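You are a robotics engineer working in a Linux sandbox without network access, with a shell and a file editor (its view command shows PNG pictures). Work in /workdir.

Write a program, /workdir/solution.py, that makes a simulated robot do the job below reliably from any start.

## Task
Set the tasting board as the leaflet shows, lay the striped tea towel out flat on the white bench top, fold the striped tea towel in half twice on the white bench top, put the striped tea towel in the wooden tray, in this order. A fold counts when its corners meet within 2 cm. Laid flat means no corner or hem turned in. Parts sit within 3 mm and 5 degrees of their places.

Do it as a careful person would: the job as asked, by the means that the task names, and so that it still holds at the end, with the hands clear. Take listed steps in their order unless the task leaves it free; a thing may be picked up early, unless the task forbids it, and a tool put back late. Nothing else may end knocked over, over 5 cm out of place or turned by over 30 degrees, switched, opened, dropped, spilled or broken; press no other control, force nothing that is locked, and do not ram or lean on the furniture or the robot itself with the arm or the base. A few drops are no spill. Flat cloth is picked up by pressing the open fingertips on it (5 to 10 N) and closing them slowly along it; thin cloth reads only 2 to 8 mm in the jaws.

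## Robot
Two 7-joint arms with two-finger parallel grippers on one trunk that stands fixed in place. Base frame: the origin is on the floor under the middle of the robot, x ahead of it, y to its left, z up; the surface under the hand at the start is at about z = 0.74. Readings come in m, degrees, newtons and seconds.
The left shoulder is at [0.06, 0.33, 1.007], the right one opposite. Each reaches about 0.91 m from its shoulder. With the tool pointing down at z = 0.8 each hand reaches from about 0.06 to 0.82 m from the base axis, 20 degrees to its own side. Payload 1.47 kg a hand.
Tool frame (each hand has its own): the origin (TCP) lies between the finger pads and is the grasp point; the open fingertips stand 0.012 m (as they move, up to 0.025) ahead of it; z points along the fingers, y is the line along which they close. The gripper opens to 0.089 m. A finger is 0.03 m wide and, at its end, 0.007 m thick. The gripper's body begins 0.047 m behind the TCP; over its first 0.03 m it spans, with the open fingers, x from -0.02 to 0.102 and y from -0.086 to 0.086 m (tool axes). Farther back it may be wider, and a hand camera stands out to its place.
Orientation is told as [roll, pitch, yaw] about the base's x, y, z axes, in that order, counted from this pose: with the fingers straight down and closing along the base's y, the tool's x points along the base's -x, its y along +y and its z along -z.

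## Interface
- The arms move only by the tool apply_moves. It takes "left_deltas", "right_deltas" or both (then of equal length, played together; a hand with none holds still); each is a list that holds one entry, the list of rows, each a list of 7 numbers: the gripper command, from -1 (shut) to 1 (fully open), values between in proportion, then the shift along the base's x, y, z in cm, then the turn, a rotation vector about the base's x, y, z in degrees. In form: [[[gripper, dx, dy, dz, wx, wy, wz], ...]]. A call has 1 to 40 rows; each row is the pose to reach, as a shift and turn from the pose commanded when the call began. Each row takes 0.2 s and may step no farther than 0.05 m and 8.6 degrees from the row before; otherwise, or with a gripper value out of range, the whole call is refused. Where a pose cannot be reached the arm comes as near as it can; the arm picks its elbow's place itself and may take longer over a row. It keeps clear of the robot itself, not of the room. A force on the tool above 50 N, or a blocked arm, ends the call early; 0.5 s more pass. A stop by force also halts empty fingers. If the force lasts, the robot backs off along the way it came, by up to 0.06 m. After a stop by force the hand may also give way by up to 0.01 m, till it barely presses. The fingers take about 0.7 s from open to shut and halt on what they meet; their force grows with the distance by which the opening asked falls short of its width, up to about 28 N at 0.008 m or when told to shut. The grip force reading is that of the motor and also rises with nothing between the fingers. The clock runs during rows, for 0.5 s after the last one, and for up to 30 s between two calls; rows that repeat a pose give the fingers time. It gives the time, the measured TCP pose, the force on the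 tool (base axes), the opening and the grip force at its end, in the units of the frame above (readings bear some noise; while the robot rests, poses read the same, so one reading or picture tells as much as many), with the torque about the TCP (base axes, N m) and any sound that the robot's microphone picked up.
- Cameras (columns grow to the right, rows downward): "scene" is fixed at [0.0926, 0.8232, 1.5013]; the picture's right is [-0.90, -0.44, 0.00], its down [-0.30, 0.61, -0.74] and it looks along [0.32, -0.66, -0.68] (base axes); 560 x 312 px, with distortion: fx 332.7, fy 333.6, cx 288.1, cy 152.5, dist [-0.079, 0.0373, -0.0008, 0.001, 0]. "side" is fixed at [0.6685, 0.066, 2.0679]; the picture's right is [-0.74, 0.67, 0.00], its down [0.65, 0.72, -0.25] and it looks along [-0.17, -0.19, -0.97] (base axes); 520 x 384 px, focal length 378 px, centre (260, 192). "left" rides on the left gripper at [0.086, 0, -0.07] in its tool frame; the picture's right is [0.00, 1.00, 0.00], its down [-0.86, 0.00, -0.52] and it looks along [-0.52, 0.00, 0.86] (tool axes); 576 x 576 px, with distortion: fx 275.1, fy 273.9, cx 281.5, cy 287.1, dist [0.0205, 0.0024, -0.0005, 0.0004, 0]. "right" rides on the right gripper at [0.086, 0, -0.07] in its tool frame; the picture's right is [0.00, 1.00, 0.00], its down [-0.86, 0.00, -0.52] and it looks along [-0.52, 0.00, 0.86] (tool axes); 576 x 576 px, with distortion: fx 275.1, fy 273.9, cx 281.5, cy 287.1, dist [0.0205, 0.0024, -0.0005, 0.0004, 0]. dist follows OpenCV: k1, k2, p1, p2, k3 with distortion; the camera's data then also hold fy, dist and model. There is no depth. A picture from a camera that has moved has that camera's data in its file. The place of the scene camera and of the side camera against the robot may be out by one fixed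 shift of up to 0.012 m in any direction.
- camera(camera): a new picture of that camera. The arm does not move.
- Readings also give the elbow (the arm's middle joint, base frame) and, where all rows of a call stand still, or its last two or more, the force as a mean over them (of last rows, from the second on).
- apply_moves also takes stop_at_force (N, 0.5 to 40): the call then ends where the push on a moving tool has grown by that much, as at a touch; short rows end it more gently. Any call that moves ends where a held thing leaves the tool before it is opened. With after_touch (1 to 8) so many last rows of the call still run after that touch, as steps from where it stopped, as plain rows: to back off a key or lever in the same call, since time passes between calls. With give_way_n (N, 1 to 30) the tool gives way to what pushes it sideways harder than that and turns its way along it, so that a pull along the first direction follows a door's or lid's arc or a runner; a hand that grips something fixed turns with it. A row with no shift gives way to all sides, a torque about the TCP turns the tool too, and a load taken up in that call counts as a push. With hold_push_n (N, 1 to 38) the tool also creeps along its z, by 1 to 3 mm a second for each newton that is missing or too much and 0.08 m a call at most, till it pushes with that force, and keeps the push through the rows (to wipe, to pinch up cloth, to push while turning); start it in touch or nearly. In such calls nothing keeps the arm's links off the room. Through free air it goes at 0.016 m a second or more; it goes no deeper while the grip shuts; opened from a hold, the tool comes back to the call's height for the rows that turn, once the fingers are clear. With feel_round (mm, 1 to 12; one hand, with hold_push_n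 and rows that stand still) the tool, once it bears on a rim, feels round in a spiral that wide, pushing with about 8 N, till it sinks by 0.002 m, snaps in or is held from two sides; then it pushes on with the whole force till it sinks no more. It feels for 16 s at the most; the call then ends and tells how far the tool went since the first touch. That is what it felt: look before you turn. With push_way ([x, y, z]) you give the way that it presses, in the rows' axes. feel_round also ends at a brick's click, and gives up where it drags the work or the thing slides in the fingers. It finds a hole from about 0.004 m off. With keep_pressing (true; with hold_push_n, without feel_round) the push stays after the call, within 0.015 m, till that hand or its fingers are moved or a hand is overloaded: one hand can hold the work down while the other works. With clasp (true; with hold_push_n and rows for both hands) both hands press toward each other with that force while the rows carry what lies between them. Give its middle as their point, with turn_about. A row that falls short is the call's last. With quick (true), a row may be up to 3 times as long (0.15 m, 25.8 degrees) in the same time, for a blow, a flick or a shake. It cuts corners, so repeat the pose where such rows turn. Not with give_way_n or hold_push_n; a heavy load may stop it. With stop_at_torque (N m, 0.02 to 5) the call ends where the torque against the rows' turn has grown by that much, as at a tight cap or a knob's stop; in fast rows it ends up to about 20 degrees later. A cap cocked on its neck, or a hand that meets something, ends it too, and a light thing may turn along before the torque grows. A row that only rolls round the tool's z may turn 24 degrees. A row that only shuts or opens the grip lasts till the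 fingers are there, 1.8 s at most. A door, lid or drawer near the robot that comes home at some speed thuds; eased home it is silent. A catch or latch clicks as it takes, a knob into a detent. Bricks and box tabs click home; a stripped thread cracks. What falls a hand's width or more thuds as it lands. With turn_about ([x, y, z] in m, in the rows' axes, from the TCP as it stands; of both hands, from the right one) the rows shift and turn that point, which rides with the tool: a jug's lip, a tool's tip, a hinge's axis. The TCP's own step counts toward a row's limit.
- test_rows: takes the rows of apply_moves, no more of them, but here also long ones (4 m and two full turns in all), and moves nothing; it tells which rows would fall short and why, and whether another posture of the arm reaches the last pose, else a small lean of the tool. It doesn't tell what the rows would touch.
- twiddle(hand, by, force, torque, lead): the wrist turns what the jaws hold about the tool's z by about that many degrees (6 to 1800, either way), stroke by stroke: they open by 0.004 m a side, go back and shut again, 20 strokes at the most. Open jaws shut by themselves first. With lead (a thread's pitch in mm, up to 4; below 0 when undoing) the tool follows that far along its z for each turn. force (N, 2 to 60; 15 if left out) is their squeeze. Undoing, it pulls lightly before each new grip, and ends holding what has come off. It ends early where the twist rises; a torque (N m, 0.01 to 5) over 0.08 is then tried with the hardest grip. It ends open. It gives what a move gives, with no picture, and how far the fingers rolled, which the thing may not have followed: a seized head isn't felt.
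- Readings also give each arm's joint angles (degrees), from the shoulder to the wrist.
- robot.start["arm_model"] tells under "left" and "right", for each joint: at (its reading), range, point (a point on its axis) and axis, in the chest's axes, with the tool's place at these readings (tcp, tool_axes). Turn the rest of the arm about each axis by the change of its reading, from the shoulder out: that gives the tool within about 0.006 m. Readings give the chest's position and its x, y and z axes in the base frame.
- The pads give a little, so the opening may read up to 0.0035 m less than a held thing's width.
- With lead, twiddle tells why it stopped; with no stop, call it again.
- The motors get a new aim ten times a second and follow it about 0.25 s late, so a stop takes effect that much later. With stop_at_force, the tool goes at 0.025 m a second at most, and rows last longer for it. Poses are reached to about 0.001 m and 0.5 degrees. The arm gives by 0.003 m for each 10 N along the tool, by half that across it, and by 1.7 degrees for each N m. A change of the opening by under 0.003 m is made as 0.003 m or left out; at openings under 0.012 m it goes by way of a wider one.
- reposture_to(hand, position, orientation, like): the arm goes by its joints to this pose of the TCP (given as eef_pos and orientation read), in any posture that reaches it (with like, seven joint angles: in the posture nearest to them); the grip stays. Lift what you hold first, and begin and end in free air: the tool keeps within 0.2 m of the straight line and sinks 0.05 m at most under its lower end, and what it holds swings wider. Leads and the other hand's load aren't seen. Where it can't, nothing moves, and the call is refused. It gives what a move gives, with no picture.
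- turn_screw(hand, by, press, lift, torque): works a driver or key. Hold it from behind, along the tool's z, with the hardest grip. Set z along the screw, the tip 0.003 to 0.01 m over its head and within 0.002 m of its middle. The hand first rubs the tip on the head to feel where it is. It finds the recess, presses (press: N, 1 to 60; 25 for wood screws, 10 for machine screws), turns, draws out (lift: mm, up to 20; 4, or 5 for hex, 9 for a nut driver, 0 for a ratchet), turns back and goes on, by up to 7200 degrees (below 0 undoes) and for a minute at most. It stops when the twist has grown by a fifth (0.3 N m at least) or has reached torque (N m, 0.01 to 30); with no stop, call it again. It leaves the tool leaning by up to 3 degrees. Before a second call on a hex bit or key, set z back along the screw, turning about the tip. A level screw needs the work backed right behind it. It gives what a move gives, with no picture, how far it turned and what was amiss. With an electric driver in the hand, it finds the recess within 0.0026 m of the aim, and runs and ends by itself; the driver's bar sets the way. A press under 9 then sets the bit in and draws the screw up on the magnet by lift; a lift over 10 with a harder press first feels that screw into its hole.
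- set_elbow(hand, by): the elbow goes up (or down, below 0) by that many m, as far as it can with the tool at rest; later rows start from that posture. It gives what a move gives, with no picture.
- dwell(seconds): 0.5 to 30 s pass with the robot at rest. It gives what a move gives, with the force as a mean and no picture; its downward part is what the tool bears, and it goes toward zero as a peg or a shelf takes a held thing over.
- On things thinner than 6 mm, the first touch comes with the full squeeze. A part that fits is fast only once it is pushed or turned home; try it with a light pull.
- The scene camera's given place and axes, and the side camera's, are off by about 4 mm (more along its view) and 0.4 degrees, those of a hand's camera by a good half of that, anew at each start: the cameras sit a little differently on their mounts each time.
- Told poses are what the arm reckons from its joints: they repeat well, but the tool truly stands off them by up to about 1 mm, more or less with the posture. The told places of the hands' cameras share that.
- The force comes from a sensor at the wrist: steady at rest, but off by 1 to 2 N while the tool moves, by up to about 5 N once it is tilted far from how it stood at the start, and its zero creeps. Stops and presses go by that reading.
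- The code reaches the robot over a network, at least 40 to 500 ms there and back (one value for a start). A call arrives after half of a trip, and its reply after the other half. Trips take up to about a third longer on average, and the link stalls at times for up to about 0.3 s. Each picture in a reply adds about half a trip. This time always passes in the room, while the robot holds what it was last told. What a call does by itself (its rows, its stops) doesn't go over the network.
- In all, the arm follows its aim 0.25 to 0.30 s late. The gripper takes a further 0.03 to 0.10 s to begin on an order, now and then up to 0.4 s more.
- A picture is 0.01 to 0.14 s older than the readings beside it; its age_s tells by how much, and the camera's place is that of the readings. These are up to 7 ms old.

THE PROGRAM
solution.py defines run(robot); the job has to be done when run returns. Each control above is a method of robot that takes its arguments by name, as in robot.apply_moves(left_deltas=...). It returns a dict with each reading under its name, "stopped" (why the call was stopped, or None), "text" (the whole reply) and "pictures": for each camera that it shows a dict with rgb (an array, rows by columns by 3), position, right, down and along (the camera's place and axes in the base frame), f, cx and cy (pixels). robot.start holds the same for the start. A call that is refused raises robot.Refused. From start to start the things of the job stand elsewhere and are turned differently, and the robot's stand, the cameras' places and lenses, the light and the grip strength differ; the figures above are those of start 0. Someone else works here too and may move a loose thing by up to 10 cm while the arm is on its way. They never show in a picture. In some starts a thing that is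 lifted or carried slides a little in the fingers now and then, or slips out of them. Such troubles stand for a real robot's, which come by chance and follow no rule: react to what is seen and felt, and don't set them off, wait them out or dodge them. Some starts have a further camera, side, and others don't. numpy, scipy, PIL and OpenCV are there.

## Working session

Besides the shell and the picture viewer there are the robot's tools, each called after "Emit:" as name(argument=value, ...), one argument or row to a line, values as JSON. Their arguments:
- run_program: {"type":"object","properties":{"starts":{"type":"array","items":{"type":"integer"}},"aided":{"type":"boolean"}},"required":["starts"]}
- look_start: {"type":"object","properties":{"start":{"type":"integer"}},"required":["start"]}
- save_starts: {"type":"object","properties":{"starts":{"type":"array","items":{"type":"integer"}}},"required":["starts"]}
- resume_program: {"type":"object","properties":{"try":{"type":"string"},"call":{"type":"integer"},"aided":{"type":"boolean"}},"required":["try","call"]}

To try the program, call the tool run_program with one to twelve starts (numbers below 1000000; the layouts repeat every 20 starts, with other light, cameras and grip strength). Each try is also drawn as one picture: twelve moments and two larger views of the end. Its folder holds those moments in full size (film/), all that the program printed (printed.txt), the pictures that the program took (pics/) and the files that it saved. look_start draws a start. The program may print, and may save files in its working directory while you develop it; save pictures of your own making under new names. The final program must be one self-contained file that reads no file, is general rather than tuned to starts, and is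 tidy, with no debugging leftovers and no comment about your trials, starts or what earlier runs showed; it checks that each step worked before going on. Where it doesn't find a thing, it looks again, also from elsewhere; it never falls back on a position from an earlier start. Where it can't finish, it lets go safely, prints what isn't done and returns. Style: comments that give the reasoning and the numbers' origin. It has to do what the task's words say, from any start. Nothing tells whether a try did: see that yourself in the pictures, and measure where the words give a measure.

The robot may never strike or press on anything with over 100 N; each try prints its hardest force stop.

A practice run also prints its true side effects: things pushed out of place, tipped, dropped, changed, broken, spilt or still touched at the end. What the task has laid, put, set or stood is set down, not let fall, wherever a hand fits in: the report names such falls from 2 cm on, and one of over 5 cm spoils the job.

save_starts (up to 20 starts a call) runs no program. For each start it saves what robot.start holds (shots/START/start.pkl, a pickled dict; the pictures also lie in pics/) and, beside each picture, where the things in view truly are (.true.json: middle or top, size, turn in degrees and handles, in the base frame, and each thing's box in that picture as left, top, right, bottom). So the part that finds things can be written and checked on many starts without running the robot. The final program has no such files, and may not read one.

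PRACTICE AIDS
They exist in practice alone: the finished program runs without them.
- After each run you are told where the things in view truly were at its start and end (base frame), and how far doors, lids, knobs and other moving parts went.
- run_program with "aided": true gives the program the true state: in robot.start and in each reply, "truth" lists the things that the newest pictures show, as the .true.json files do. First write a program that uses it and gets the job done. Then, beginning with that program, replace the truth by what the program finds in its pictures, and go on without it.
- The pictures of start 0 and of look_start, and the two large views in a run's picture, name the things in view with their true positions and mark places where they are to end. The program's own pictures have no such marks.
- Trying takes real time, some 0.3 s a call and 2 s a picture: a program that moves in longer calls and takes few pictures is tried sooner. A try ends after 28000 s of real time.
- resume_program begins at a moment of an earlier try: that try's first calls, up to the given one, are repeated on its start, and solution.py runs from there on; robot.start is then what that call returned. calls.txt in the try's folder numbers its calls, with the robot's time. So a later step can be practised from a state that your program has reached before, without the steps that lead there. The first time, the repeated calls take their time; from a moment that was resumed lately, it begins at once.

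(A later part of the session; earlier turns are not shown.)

```bash
cd /workdir && ls && ls src dev && wc -l src/*.py dev/*.py && cat mk.sh && cat src/10_motion.py
```

```text
__pycache__
dev
mk.sh
pics
runs
shots
solution.py
src
start0
v
dev:
b1.py
b2.py
base0.py
bl.sh
dbg.py
draw.py
f1.py
kin.py
lay.py
ld.py
lg.sh
mock.py
mont.py
ov.py
pin.py
t2.py
t3.py
t4.py
t5.py
t6.py
t_edge.py
t_room.py
t_sw.py
t_tips.py
t_turn.py
tl.sh
vw.py
x1.py
x2.py
x3.py
x4.py
x5.py
x6.py
x7.py
x8.py
x_common.py
xc.py

src:
10_motion.py
20_camera.py
30_room.py
35_bench.py
40_board.py
50_towel_see.py
60_cloth.py
70_towel.py
   250 src/10_motion.py
   131 src/20_camera.py
   216 src/30_room.py
   106 src/35_bench.py
   331 src/40_board.py
    89 src/50_towel_see.py
   141 src/60_cloth.py
   227 src/70_towel.py
     8 dev/b1.py
     9 dev/b2.py
    87 dev/base0.py
    38 dev/dbg.py
    29 dev/draw.py
    12 dev/f1.py
    37 dev/kin.py
    11 dev/lay.py
    19 dev/ld.py
    54 dev/mock.py
    19 dev/mont.py
    14 dev/ov.py
    13 dev/pin.py
    15 dev/t2.py
    18 dev/t3.py
    13 dev/t4.py
    41 dev/t5.py
    10 dev/t6.py
    21 dev/t_edge.py
    26 dev/t_room.py
    12 dev/t_sw.py
    11 dev/t_tips.py
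    22 dev/t_turn.py
    16 dev/vw.py
    12 dev/x1.py
     7 dev/x2.py
   115 dev/x3.py
   129 dev/x4.py
    44 dev/x5.py
    42 dev/x6.py
    27 dev/x7.py
    35 dev/x8.py
    68 dev/x_common.py
   114 dev/xc.py
  2639 total
#!/bin/bash
cd /workdir; cat src/[1-8]*.py dev/dbg.py "$@" > solution.py; python3 -m py_compile solution.py
from collections import namedtuple

import numpy as np
import cv2
from scipy.optimize import least_squares
from scipy.spatial.transform import Rotation

HANDS = ("left", "right")
SHOULDER = {"left": np.array([0.06, 0.33]), "right": np.array([0.06, -0.33])}
TOOL_DOWN = np.diag([-1.0, 1.0, -1.0])   # tool axes (columns) at orientation 0, 0, 0
FULL_GAP = 0.089
NEAREST, FARTHEST = 0.14, 0.618          # stretch() with the elbow well inside its limits
AROUND = np.array([(np.cos(a), np.sin(a)) for a in np.radians(range(0, 360, 5))])


class Failed(Exception):
    """A step that could not be done, even after its retries."""


def unit(v):
    v = np.asarray(v, float)
    return v / max(np.linalg.norm(v), 1e-9)


def heading(v):
    return np.degrees(np.arctan2(v[1], v[0]))


def direction(degrees):
    return np.array([np.cos(np.radians(degrees)), np.sin(np.radians(degrees))])


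def left_of(v):
    return np.array([-v[1], v[0]])


def wrap(degrees):
    return (degrees + 180.0) % 360.0 - 180.0


def dist(a, b):
    return float(np.linalg.norm(np.asarray(a, float) - b))


class Pose:
    """A hand's place, yaw, lean and opening.

    The yaw is not wrapped, so that it also says which way round the wrist turns. The lean is
    a level vector: the way in which the fingertips swing out of the vertical, in degrees.
    """

    def __init__(self, xy, z, yaw, lean=(0.0, 0.0), gap=FULL_GAP):
        self.xy = np.array(xy[:2], float)
        self.z, self.yaw, self.gap = float(z), float(yaw), float(gap)
        self.lean = np.array(lean, float)

    def but(self, **changes):
        fields = dict(xy=self.xy, z=self.z, yaw=self.yaw, lean=self.lean, gap=self.gap)
        return Pose(**{**fields, **changes})

    def toward(self, other, t):
        return Pose(*(a + t * (b - a) for a, b in zip(self._fields(), other._fields())))

    def _fields(self):
        return self.xy, self.z, self.yaw, self.lean, self.gap

    @property
    def pos(self):
        return np.array([*self.xy, self.z])

    @property
    def rot(self):
        tilt = Rotation.from_rotvec([self.lean[1], -self.lean[0], 0.0], degrees=True)
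        return tilt * Rotation.from_euler("z", self.yaw, degrees=True)

    @property
    def axes(self):
        return self.rot.as_matrix() @ TOOL_DOWN


def mid_yaw(hand, xy):
    """The yaw at which the last joint is mid-range: the camera side faces away from the shoulder."""
    return 180.0 + heading(np.asarray(xy[:2]) - SHOULDER[hand])


def wind(hand, xy, yaw):
    """The same yaw, wound so that the last joint has it within its range."""
    return mid_yaw(hand, xy) + wrap(yaw - mid_yaw(hand, xy))


def hand_balls(hand, pose):
    """Balls (x, y, z, radius) that cover a hand, its wrist and the near part of its forearm."""
    jaw = pose.gap / 2
    # In tool axes, from the gripper's data and from side views of one hand by the other.
    balls = [(0.093, 0, -0.085, 0.022), (0.06, 0, -0.11, 0.014),      # camera and stalk
             (-0.04, 0, -0.105, 0.026),                               # box on the back
             (0, 0, -0.18, 0.045), (0, 0, -0.25, 0.055)]              # wrist
    for side in (1, -1):
        balls += [(0, side * (jaw + 0.005), 0.003, 0.018), (0, side * (jaw + 0.012), -0.035, 0.02),
                  (0, side * (jaw + 0.027), -0.07, 0.018),            # finger and knuckle
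                  (0, side * 0.028, -0.076, 0.03), (0, side * 0.018, -0.13, 0.04)]   # body
    balls = np.array(balls)
    balls[:, :3] = pose.pos + balls[:, :3] @ pose.axes.T
    # The forearm comes from the shoulder's side and passes the wrist on its right.
    back = np.append(unit(SHOULDER[hand] - balls[4, :2]), 0.0)
    right, up = np.append(left_of(back), 0.0), np.array([0.0, 0.0, 1.0])
    arm = [balls[4, :3] + b * back + r * right + u * up
           for b, r, u in ((0.076, 0, 0), (0.076, 0.05, 0), (0.16, 0.04, 0.04), (0.24, 0, 0.07))]
    return np.vstack([balls, np.column_stack([arm, np.full(len(arm), 0.052)])])


def room_between(left, right):
    """The narrowest gap between the two hands at these poses."""
    a, b = hand_balls("left", left), hand_balls("right", right)
    return (np.linalg.norm(a[:, None, :3] - b[:, :3], axis=2) - a[:, None, 3] - b[:, 3]).min()


def stretch(hand, pose):
    """How far the wrist's bend is from the shoulder; 0.645 m at most for a straight arm."""
    wrist = pose.pos - 0.247 * pose.axes[:, 2]
    return np.linalg.norm(wrist - np.append(SHOULDER[hand], 1.007)) - 0.076


def hand_points(pose):
    """Points on those parts of a hand that come nearest to things on the bench."""
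    jaw, tip = pose.gap / 2, fingertip(pose.gap)
    finger = ((0.0, tip), (0.007, tip), (0.012, 0.0), (0.02, -0.02), (0.03, -0.035), (0.042, -0.047))
    points = [(x, side * (jaw + out), z) for out, z in finger
              for x in (-0.015, 0.0, 0.015) for side in (1, -1)]
    points += [(x, y, -0.06) for x in (-0.03, 0.03, 0.06, 0.085, 0.11) for y in (-0.025, 0.0, 0.025)]
    points += [(x, y, z) for x, y in 0.065 * AROUND[::6] for z in (-0.085, -0.2)]
    return pose.pos + np.array(points) @ pose.axes.T


def fingertip(gap):
    """How far the fingertips stand ahead of the TCP: 12 mm when open, 25 mm when near shut."""
    return np.interp(gap, (0.03, 0.05, 0.07, FULL_GAP), (0.025, 0.024, 0.02, 0.012))


def in_reach(hand, pose, way=None):
    """The pose, leaned as little as will bring its wrist within the arm's range."""
    outward = unit(pose.xy - SHOULDER[hand])
    way = outward if way is None else np.asarray(way, float)
    if stretch(hand, pose) < NEAREST:
        way = -outward
    for degrees in range(0, 71, 2):
        leaned = pose.but(lean=pose.lean + degrees * way)
        if NEAREST <= stretch(hand, leaned) <= FARTHEST:
            break
    return leaned


class Arms:
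    """Absolute moves on top of the robot's relative rows."""

    def __init__(self, robot):
        self.robot = robot
        self.reply = robot.start
        self.mount = {h: np.zeros(6) for h in HANDS}
        self.pose = {h: self.measured(h) for h in HANDS}

    def measured(self, hand):
        pos = self.reply[hand + "_eef_pos"]
        rot = Rotation.from_euler("xyz", self.reply[hand + "_orientation"], degrees=True)
        fingers = rot.apply([0.0, 0.0, -1.0])
        lean = unit(fingers[:2]) * np.degrees(np.arccos(np.clip(-fingers[2], -1, 1)))
        yaw = (Pose(pos, 0, 0, lean).rot.inv() * rot).as_euler("xyz", degrees=True)[2]
        # The last joint's reading tells the winding; the two arms count it in mirrored senses.
        joint = self.reply[hand + "_joint angles"][6] * (1 if hand == "left" else -1)
        near = mid_yaw(hand, pos) + joint
        return Pose(pos, pos[2], near + wrap(yaw - near), lean, self.gap(hand))

    def gap(self, hand):
        return self.reply[hand + "_finger_gap"]

    def force(self, hand):
        return np.array(self.reply.get(hand + "_mean force") or self.reply[hand + "_force"])

    def _rows(self, paths):
        args = {}
        for hand, path in paths.items():
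            start, rows, last = self.pose[hand], [], np.zeros(3)
            for pose in path:
                turn = (pose.rot * start.rot.inv()).as_rotvec(degrees=True)
                other = turn - 360.0 * unit(turn)   # the same turn, told the long way round
                last = turn if dist(turn, last) <= dist(other, last) else other
                grip = np.clip(2 * pose.gap / FULL_GAP - 1, -1, 1)
                rows.append([float(v) for v in (grip, *(100 * (pose.pos - start.pos)), *last)])
            args[hand + "_deltas"] = [rows]
        return args

    def play(self, paths, **options):
        """Plays one pose a row for each hand. True if every hand got to its last pose."""
        count = len(next(iter(paths.values())))
        for first in range(0, count, 40):
            part = {h: p[first:first + 40] for h, p in paths.items()}
            self.reply = self.robot.apply_moves(**self._rows(part), **options)
            arrived = self.reply["stopped"] is None
            for hand, path in part.items():
                want, got = path[-1], self.measured(hand)
                # The hand trails its aim by up to 3 mm as a call ends; more means that the
                # robot has dropped the aim, and its rows then count from where the hand is.
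                off = (dist(want.pos, got.pos) > 0.005
                       or (want.rot * got.rot.inv()).magnitude() > np.radians(3))
                if off or self.reply["stopped"] or "hold_push_n" in options:
                    want = got.but(gap=want.gap)
                self.pose[hand] = want
                arrived = arrived and not off
            if not arrived:
                return False
        return True

    def trace(self, ways, step=0.04, turn=8.0, rest=0):
        """Rows through each hand's waypoints, the hands in step, easing in and out."""
        ways = {h: [self.pose[h]] + (w if isinstance(w, list) else [w]) for h, w in ways.items()}
        legs = len(next(iter(ways.values()))) - 1
        cost = [max(max(dist(w[i].pos, w[i + 1].pos) / step,
                        (abs(w[i].yaw - w[i + 1].yaw) + dist(w[i].lean, w[i + 1].lean)) / turn,
                        1e-3) for w in ways.values()) for i in range(legs)]
        marks = np.concatenate([[0.0], np.cumsum(cost)])
        count = int(np.ceil(marks[-1])) + (1 if marks[-1] > 0.5 else 0)
        speed = np.ones(count)
        speed[[0, -1]] = 0.5
        stations = np.interp(np.cumsum(speed) / speed.sum() * marks[-1], marks, range(legs + 1))
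        paths = {}
        for hand, w in ways.items():
            legs_at = np.minimum(stations.astype(int), legs - 1)
            path = [w[i].toward(w[i + 1], s - i).but(gap=w[i + 1].gap)
                    for i, s in zip(legs_at, stations)]
            paths[hand] = path + [path[-1]] * rest
        return paths

    def move(self, ways, step=0.045, turn=8.0, rest=0, **options):
        """Follows the waypoints, unless that would bring the two hands together."""
        paths = self.trace(ways, step, turn, rest)
        count = len(next(iter(paths.values())))
        poses = {h: paths.get(h, [self.pose[h]] * count) for h in HANDS}
        room = min(map(room_between, poses["left"], poses["right"]))
        if room < min(-0.005, room_between(self.pose["left"], self.pose["right"]) - 0.002):
            raise Failed("the hands would meet")
        return self.play(paths, **options)

    def grip(self, gaps):
        """Moves the fingers alone; such a row lasts till they are there."""
        self.play({h: [self.pose[h].but(gap=gap)] * 2 for h, gap in gaps.items()})

    def picture(self, hand):
        pic = self.robot.camera(camera=hand)["pictures"][hand]
        pic = {**pic, **{k: np.array(pic[k], float) for k in ("position", "right", "down", "along")}}
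        return {**remounted(pic, self.mount[hand]), "gap": self.gap(hand)}
```

```bash
cd /workdir && cat src/60_cloth.py && cat src/70_towel.py
```

```text
# ---------------------------------------------------------------------------- holding cloth

TOUCH_Z = 0.7665      # the TCP's height with nearly shut fingertips on a layer of cloth
HANG_Z = 1.18         # the towel's length hangs free from here
HOLDING = 0.0013      # empty jaws read less, a doubled layer 0.002 or more
OTHER = {"left": "right", "right": "left"}
PARKED = {"left": Pose((0.33, 0.55), 1.02, 200), "right": Pose((0.36, -0.6), 1.02, 160)}


class Slipped(Exception):
    """The cloth is not in every hand that should have it."""


class Line:
    """Two hands on a line, with their fingers closing across it.

    The heading points from the right hand to the left; flips: each hand's yaw against it.
    """

    def __init__(self, middle, heading, span, flips):
        self.middle, self.heading, self.span, self.flips = np.array(middle), heading, span, flips

    @classmethod
    def through(cls, poses):
        left, right = poses["left"].xy, poses["right"].xy
        way = wrap(heading(left - right) - 90.0) + 90.0
        return cls((left + right) / 2, way, dist(left, right),
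                   {h: 180.0 * (poses[h].yaw - way > 90.0) for h in HANDS})

    def but(self, **changes):
        return Line(**{**vars(self), **changes})

    def holding(self, z):
        """Shut hands, leaned as little as reach and the room between them call for."""
        way = direction(self.heading)
        for splay in range(0, 31, 5):
            poses = {}
            for hand, side in zip(HANDS, (1, -1)):
                xy = self.middle + side * self.span / 2 * way
                lean = splay * unit(0.7 * unit(xy - SHOULDER[hand]) - side * way)
                poses[hand] = in_reach(hand, Pose(xy, z, self.heading + self.flips[hand], lean, 0.0))
            if room_between(*poses.values()) > 0.012:
                break
        return poses


def turns_freely(hand, pose):
    return abs(pose.yaw - mid_yaw(hand, pose.xy)) < 162


class ClothHands:
    """Pinching, lifting and laying cloth."""

    def __init__(self, bench):
        self.bench, self.arms = bench, bench.arms

    @property
    def holders(self):
        return [h for h in HANDS if self.arms.pose[h].gap == 0.0 and self.arms.gap(h) >= HOLDING]

    def pinch_choices(self, hand, spot, along, gap, turns):
        """The poses that can pinch a spot, their yaws turned so against along, each with its cost.

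        The hand may pitch, but not roll: that would lift one finger off the cloth.
        """
        choices = []
        for rank, yaw in enumerate(along + np.array(turns)):
            for pitch in (0, 7, -7, 14, -14, 21, -21, 28, -28):
                pose = Pose(spot(yaw) if callable(spot) else spot, TOUCH_Z + 0.0002 * abs(pitch),
                            yaw, pitch * direction(yaw), gap)
                if (turns_freely(hand, pose) and NEAREST < stretch(hand, pose) < FARTHEST + 0.012
                        and pose.xy[0] > self.bench.edge + 0.012
                        and self.bench.clearance(hand_points(pose)) > 0.003):
                    choices.append((abs(pitch) + 4 * rank, pose))
        return sorted(choices, key=lambda c: c[0])

    def plan(self, choices, then=()):
        """The cheapest poses that leave room between the hands; None if there are none.

        then: the middles and headings that the hands' line has to take afterwards.
        """
        both = [choices.get(h, [(0.0, self.arms.pose[h])])[:30] for h in HANDS]
        for _, left, right in sorted(((a + b, l, r) for a, l in both[0] for b, r in both[1]),
                                     key=lambda plan: plan[0]):
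            if room_between(left, right) > 0.015:
                line = Line.through({"left": left, "right": right})
                later = [line.but(middle=m, heading=h).holding(0.95) for m, h in then]
                if all(room_between(*p.values()) > 0.005 and all(map(turns_freely, HANDS, p.values()))
                       for p in later):
                    return {h: p for h, p in zip(HANDS, (left, right)) if h in choices}
        return None

    def approach(self, poses):
        """Each hand turns to its yaw while it is still well apart from the other one."""
        goals = {**self.arms.pose, **poses}
        for hand in sorted(poses, reverse=True):
            away = 0.06 * unit(goals[hand].xy - goals[OTHER[hand]].xy)
            self.bench.travel({hand: poses[hand].but(xy=poses[hand].xy + away, z=0.9)})
        self.arms.move({h: [p.but(z=0.85), p.but(z=p.z + 0.012)] for h, p in poses.items()},
                       step=0.025, rest=1)

    def pinch(self, poses, push=7):
        """Presses the open fingertips on the cloth and shuts them slowly along it."""
        self.approach(poses)
        for _ in range(3):
            # The fingers are only told a row at a time if the rows differ in place, too.
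            shares = (1, 1, 1, 1, 0.85, 0.7, 0.55, 0.4, 0.25, 0, 0, 0)
            self.arms.play({h: [self.arms.pose[h].but(gap=poses[h].gap * share,
                                                      xy=self.arms.pose[h].xy + (0.0002 * (k % 2) * (k > 3), 0))
                                for k, share in enumerate(shares)] for h in poses}, hold_push_n=push)
            log('pinched',*[self.arms.gap(h) for h in poses])
            poses = {h: p.but(gap=p.gap + 0.008) for h, p in poses.items() if h not in self.holders}
            if not poses:
                return
            self.arms.move({h: p.but(z=p.z + 0.012, gap=0.0) for h, p in poses.items()})
            self.arms.grip({h: p.gap for h, p in poses.items()})
        raise Slipped

    def follow(self, stations, step=0.03, rest=0, **options):
        """Takes the holding hands through these poses; raises Slipped if one is empty then."""
        self.arms.move({h: [s[h] for s in stations] for h in stations[0]}, step, 7.0, rest, **options)
        if any(h not in self.holders for h in stations[0]):
            log('SLIPPED',*[self.arms.gap(h) for h in stations[0]])
            raise Slipped

    def raised(self, hands, by):
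        return {h: in_reach(h, self.arms.pose[h].but(z=self.arms.pose[h].z + by)) for h in hands}

    def release(self, hands, gap=0.045):
        self.arms.grip({h: gap for h in hands})
        self.arms.move(self.raised(hands, 0.04), step=0.02)

    def park(self, hand):
        """Takes an empty hand out of the other one's way and view."""
        pose = self.arms.pose[hand]
        if dist(pose.xy, PARKED[hand].xy) > 0.01:
            away = 0.07 * unit(pose.xy - self.arms.pose[OTHER[hand]].xy)
            self.bench.travel({hand: pose.but(xy=pose.xy + away, z=max(pose.z, 0.92))})
            self.bench.travel({hand: PARKED[hand]})


# ---------------------------------------------------------------------------- laying the towel out

class TowelWork:
    def __init__(self, bench):
        self.bench, self.arms, self.hands = bench, bench.arms, ClothHands(bench)
        # The towel has room only with its length along x, in the lane between tray and board.
        # Places on the bench count from the lane's near right corner.
        self.origin = np.array([bench.edge + 0.018, bench.tray.corners[:, 1].max()])
        width = bench.board.corners[:, 1].min() - self.origin[1]
        self.middle = min(width / 2, 0.175)
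        self.lane = self.origin + (TOWEL_LENGTH / 2, self.middle)
        self.has_corner = {}   # for each hand that holds, in the order of taking hold

    def see(self, hand, middle, z=1.14, yaw=180):
        pic = self.bench.look_at(hand, middle - 0.03 * direction(yaw), z, yaw)
        return TowelView(Plan(pic, BENCH_Z + 0.002, middle, 0.4))

    def look(self):
        """The whole towel from above, wherever it is."""
        self.bench.rise(HANDS)
        self.hands.park("left")
        middle, z, view = self.lane, 1.14, None
        for aside in ((-0.1, 0.25), (0.0, -0.3), (-0.15, 0.0), (0.0, 0.0)):
            seen = self.see("right", middle, z)
            view = seen if seen.found else view
            if seen.found and seen.whole:
                break
            middle, z = seen.centre if seen.found else self.lane + aside, 1.17
        if view is None:
            raise Failed("the towel was not found")
        dlook(self,view)
        return view

    def spread_out(self):
        for _ in range(PAR.get('rounds',12)):
            view = self.look()
            faults = self.faults(view)
            log('faults',faults)
            if faults is not None and faults.max() < PAR.get('flat',0.009):
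                return
            try:
                if faults is None or not self.lay_again(view, faults):
                    self.unfurl(view)
            except Slipped:
                pass
            self.put_down()
        raise Failed("the towel does not lie flat")

    def faults(self, view):
        """How far the near corners, the far ones and the hems are drawn in; None if it isn't spread."""
        shape = view.rectangle()
        if view.area < 0.8 * TOWEL_LENGTH * TOWEL_WIDTH or abs(shape.axes[1, 0]) < 0.85:
            return None
        short = np.maximum((TOWEL_WIDTH, TOWEL_LENGTH) - shape.size, 0.0)
        corners = shape.corners
        hems = view.gap_to(np.linspace(corners, np.roll(corners, 1, 0), 9)[1:-1].reshape(-1, 2))
        corners = view.gap_to(corners[np.argsort(corners[:, 0])])
        return np.array([corners[:2].max(), corners[2:].max(), hems.max(), *short])

    def lay_again(self, view, faults):
        """Takes the near hem of a spread towel and lays it anew."""
        shape = view.rectangle()
        along = shape.axes[1] * np.sign(shape.axes[1, 0])
        corners = sorted(sorted(shape.corners, key=lambda c: c[0])[:2], key=lambda c: -c[1])
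        choices = {}
        for hand, corner, across in zip(HANDS, corners, (-left_of(along), left_of(along))):
            # A corner that is turned in is taken where the cloth now ends.
            tip = view.outline[np.argmin((view.outline - corner) @ (along + across))]
            corner = corner if dist(tip, corner) < 0.006 else tip
            choices[hand] = self.hands.pinch_choices(
                hand, corner + PAR['depth'] * along + PAR['side'] * across, heading(along) + 90.0, PAR['gap'], (0,))
        poses = self.hands.plan(choices, [(self.lane, 90.0)])
        if poses:
            self.hands.pinch(poses)
            line = self.draw_taut()
            self.lay_toward(line) if faults[0] < 0.012 else self.lay_away(line)
        return bool(poses)

    def unfurl(self, view):
        """Goes hand over hand from corner to corner, till the hands have a short hem.

        What hangs lowest from any spot is a corner, and from a corner it is the opposite one.
        Held by that diagonal and laid down, the towel shows its other two corners.
        """
        self.has_corner = {}
        self.take_first(view)
        for _ in range(5):
            if len(self.hands.holders) == 1 and not self.trail(self.hands.holders[0]):
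                return
            line = self.draw_taut()
            if line.span > 0.42:
                self.has_corner = dict.fromkeys(self.has_corner, True)
                if not self.lay_diagonal(line):
                    return
                line = self.draw_taut()
            if 0.21 < line.span < 0.295 and all(self.has_corner.values()):
                return self.lay_away(line)
            first = next(iter(self.has_corner))
            self.hands.follow([line.but(middle=self.lane, span=min(line.span, 0.2)).holding(HANG_Z + 0.03)], 0.04)
            self.arms.grip({first: 0.045})
            del self.has_corner[first]
            self.hands.park(first)

    def tip_choices(self, hand, tip, along, turns):
        def spot(yaw):
            # Both fingertips have to bear on the cloth, or it slides away under the outer one.
            closing = direction(yaw + 90.0)
            return tip.xy + 0.022 * tip.inward + 0.008 * (tip.inward @ closing) * closing

        return self.hands.pinch_choices(hand, spot, along, 0.038, turns)

    def take(self, tips, along, turns=None):
        """Pinches a tip with each of these hands. False if they cannot get at them."""
        # With its camera turned outward, the left hand could not pass the board.
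        usual = {"left": (0, 20, -20, 40, -40), "right": (0, 180, 20, -20, 200, 160, 40, -40, 220, 140)}
        poses = self.hands.plan({h: self.tip_choices(h, t, along, turns or usual[h]) for h, t in tips.items()})
        if poses:
            log('take',*[f'{h[0]} {100*t.match:.0f}' for h,t in tips.items()]); dwhich(self,*[t.xy for t in tips.values()])
            self.hands.pinch(poses)
            self.has_corner.update({h: t.is_corner for h, t in tips.items()})
        return bool(poses)

    def take_first(self, view):
        """Takes a short hem's corners or a diagonal's, if they show; else the likeliest corner."""
        tips = sorted(view.tips(), key=lambda t: -t.match - 2 * dist(t.xy, view.centre))
        pairs = [(a, b) for a in tips for b in tips if a.xy[1] > b.xy[1] + 0.1]
        hems = [(a, b) for a, b in pairs if a.is_corner and b.is_corner and 0.25 < dist(a.xy, b.xy) < 0.305]
        for a, b in hems + [(a, b) for a, b in pairs if dist(a.xy, b.xy) > 0.45]:
            if self.take({"left": a, "right": b}, heading(a.xy - b.xy)):
                return
        for tip in tips + [Tip(view.centre, np.zeros(2), 0.0)]:
            for hand in sorted(HANDS, key=lambda h: dist(tip.xy, SHOULDER[h]) - 0.12 * (h == "left")):
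                self.hands.park(OTHER[hand])
                if self.take({hand: tip}, heading(tip.inward) % 180.0, (0, 180, 45, 135, -45, 90, 225)):
                    return
        raise Failed("the hands cannot get at the towel")

    def take_second(self, hand, middle):
        """Looks at what trails from the other hand and takes the most telling tip. True if it has."""
        held = self.arms.pose[OTHER[hand]].xy
        view = self.see(hand, middle)
        dlook(self,view)

        def worth(tip):
            apart = dist(tip.xy, held)
            hem = self.has_corner[OTHER[hand]] and tip.match > 0.55 and 0.22 < apart < 0.305
            return apart + 0.08 * tip.match + hem * tip.match

        tips = [t for t in view.tips() if dist(t.xy, held) > 0.17] if view.found else []
        for tip in sorted(tips, key=worth, reverse=True)[:3]:
            tip.is_corner = tip.match > 0.55
            way = tip.xy - held if hand == "left" else held - tip.xy
            if self.take({hand: tip}, wrap(heading(way) - 90.0) + 90.0):
                return True
        return False

    def trail(self, hand):
        """Hangs the towel from this hand and draws it out for the other hand to take its end."""
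        # The longest free stretch of the bench runs from behind the tray to before the board.
        start, end = self.origin + {"left": [(0.25, 0.12), (-0.01, 0.5)], "right": [(0.09, 0.29), (0.41, -0.04)]}[hand]
        pose = self.arms.pose[hand]
        yaw = 125.0 if pose.yaw < 215.0 or hand == "left" else 305.0
        stations = [{hand: in_reach(hand, pose.but(z=max(pose.z, 0.95)))}]
        stations += [{hand: in_reach(hand, Pose(start + t * (end - start), z, yaw, gap=0.0))}
                     for t, z in ((0.0, 1.27), (0.12, 1.21), (1.0, 0.87))]
        self.hands.follow(stations[:2], step=0.04, rest=4)
        self.hands.follow(stations[2:], step=0.04)
        return self.take_second(OTHER[hand], start + 0.2 * (end - start))

    def draw_taut(self):
        """Lifts the towel with both hands and draws it taut between them. Gives their line."""
        line = Line.through(self.arms.pose)
        held = line.but(middle=self.origin + (0.1, self.middle), heading=90.0, span=max(line.span - 0.01, 0.18))
        halfway = line.but(middle=(line.middle + held.middle) / 2, heading=(line.heading + 90.0) / 2,
                           span=line.span - 0.01)
        self.hands.follow([self.hands.raised(HANDS, 0.04)], step=0.02)
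        self.hands.follow([halfway.holding(1.03), held.holding(HANG_Z)], step=0.035, rest=2)
        self.hands.follow([held.but(span=0.49).holding(HANG_Z)], stop_at_force=2.5)
        log('span',Line.through(self.arms.pose).span)
        return held.but(span=Line.through(self.arms.pose).span - 0.003)

    def lay(self, line, y, track):
        """Lays the hanging towel down. track: the hands' x in the lane and height over the bench."""
        stations = [line.but(middle=self.origin + (x, y)).holding(TOUCH_Z + up) for x, up in track]
        self.hands.follow(stations[:1], step=0.03, rest=4)
        self.hands.follow(stations[1:])

    def lay_diagonal(self, line):
        """Lays down the two triangles, 0.235 deep, that hang from a diagonal; takes a tip of one."""
        # The right hand stops above the tray's rim, so that the left tip stays clear of the board.
        self.lay(line, 0.19, [(0.29, 0.26), (0.21, 0.2), (0.02, 0.04)])
        self.hands.release(["right"])
        del self.has_corner["right"]
        return self.take_second("right", self.origin + (0.2, 0.17))

    def lay_away(self, line):
        """Draws the free hem up over the bench's edge, which smooths it; it stays within reach."""
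        start = max(-0.045, 0.19 - self.origin[0])
        self.lay(line, self.middle, [(start, 0.415), (start, 0.345), (0.108, 0.255), (0.338, 0.035), (0.378, 0.008)])
        self.hands.release(HANDS)

    def lay_toward(self, line):
        """Lays the free hem down at the far end and draws it along a little, which straightens it."""
        d=PAR['drag']; log('toward',PAR)
        self.lay(line, self.middle, [(0.42 + d, 0.385), (0.33, 0.325), (0.055, 0.035), (0.018, 0.003)])
        if PAR['rel']=='press':
            P=dict(self.arms.pose)
            self.arms.play({h:[p]*3+[p.but(gap=g,xy=p.xy-[g/2,0]) for g in (0.013,0.019,0.025,0.031,0.037,0.037)] for h,p in P.items()},hold_push_n=3)
            self.arms.move(self.hands.raised(HANDS,0.04),step=0.02)
        else:
            self.hands.release(HANDS)

    def put_down(self):
        """Lowers what the hands still hold over the lane and lets go."""
        holders = self.hands.holders
        if len(holders) == 2:
            self.arms.grip({holders.pop(): 0.045})
        for hand in holders:
            self.bench.rise([OTHER[hand]])
            self.hands.park(OTHER[hand])
            pose = self.arms.pose[hand]
            xy = np.clip(pose.xy, self.lane - (0.1, 0.05), self.lane + (0.1, 0.05))
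            self.arms.move({hand: [in_reach(hand, Pose(xy, z, pose.yaw, gap=0.0))
                                   for z in (max(pose.z, 0.87), 0.8)]}, step=0.03)
            self.hands.release([hand])
```

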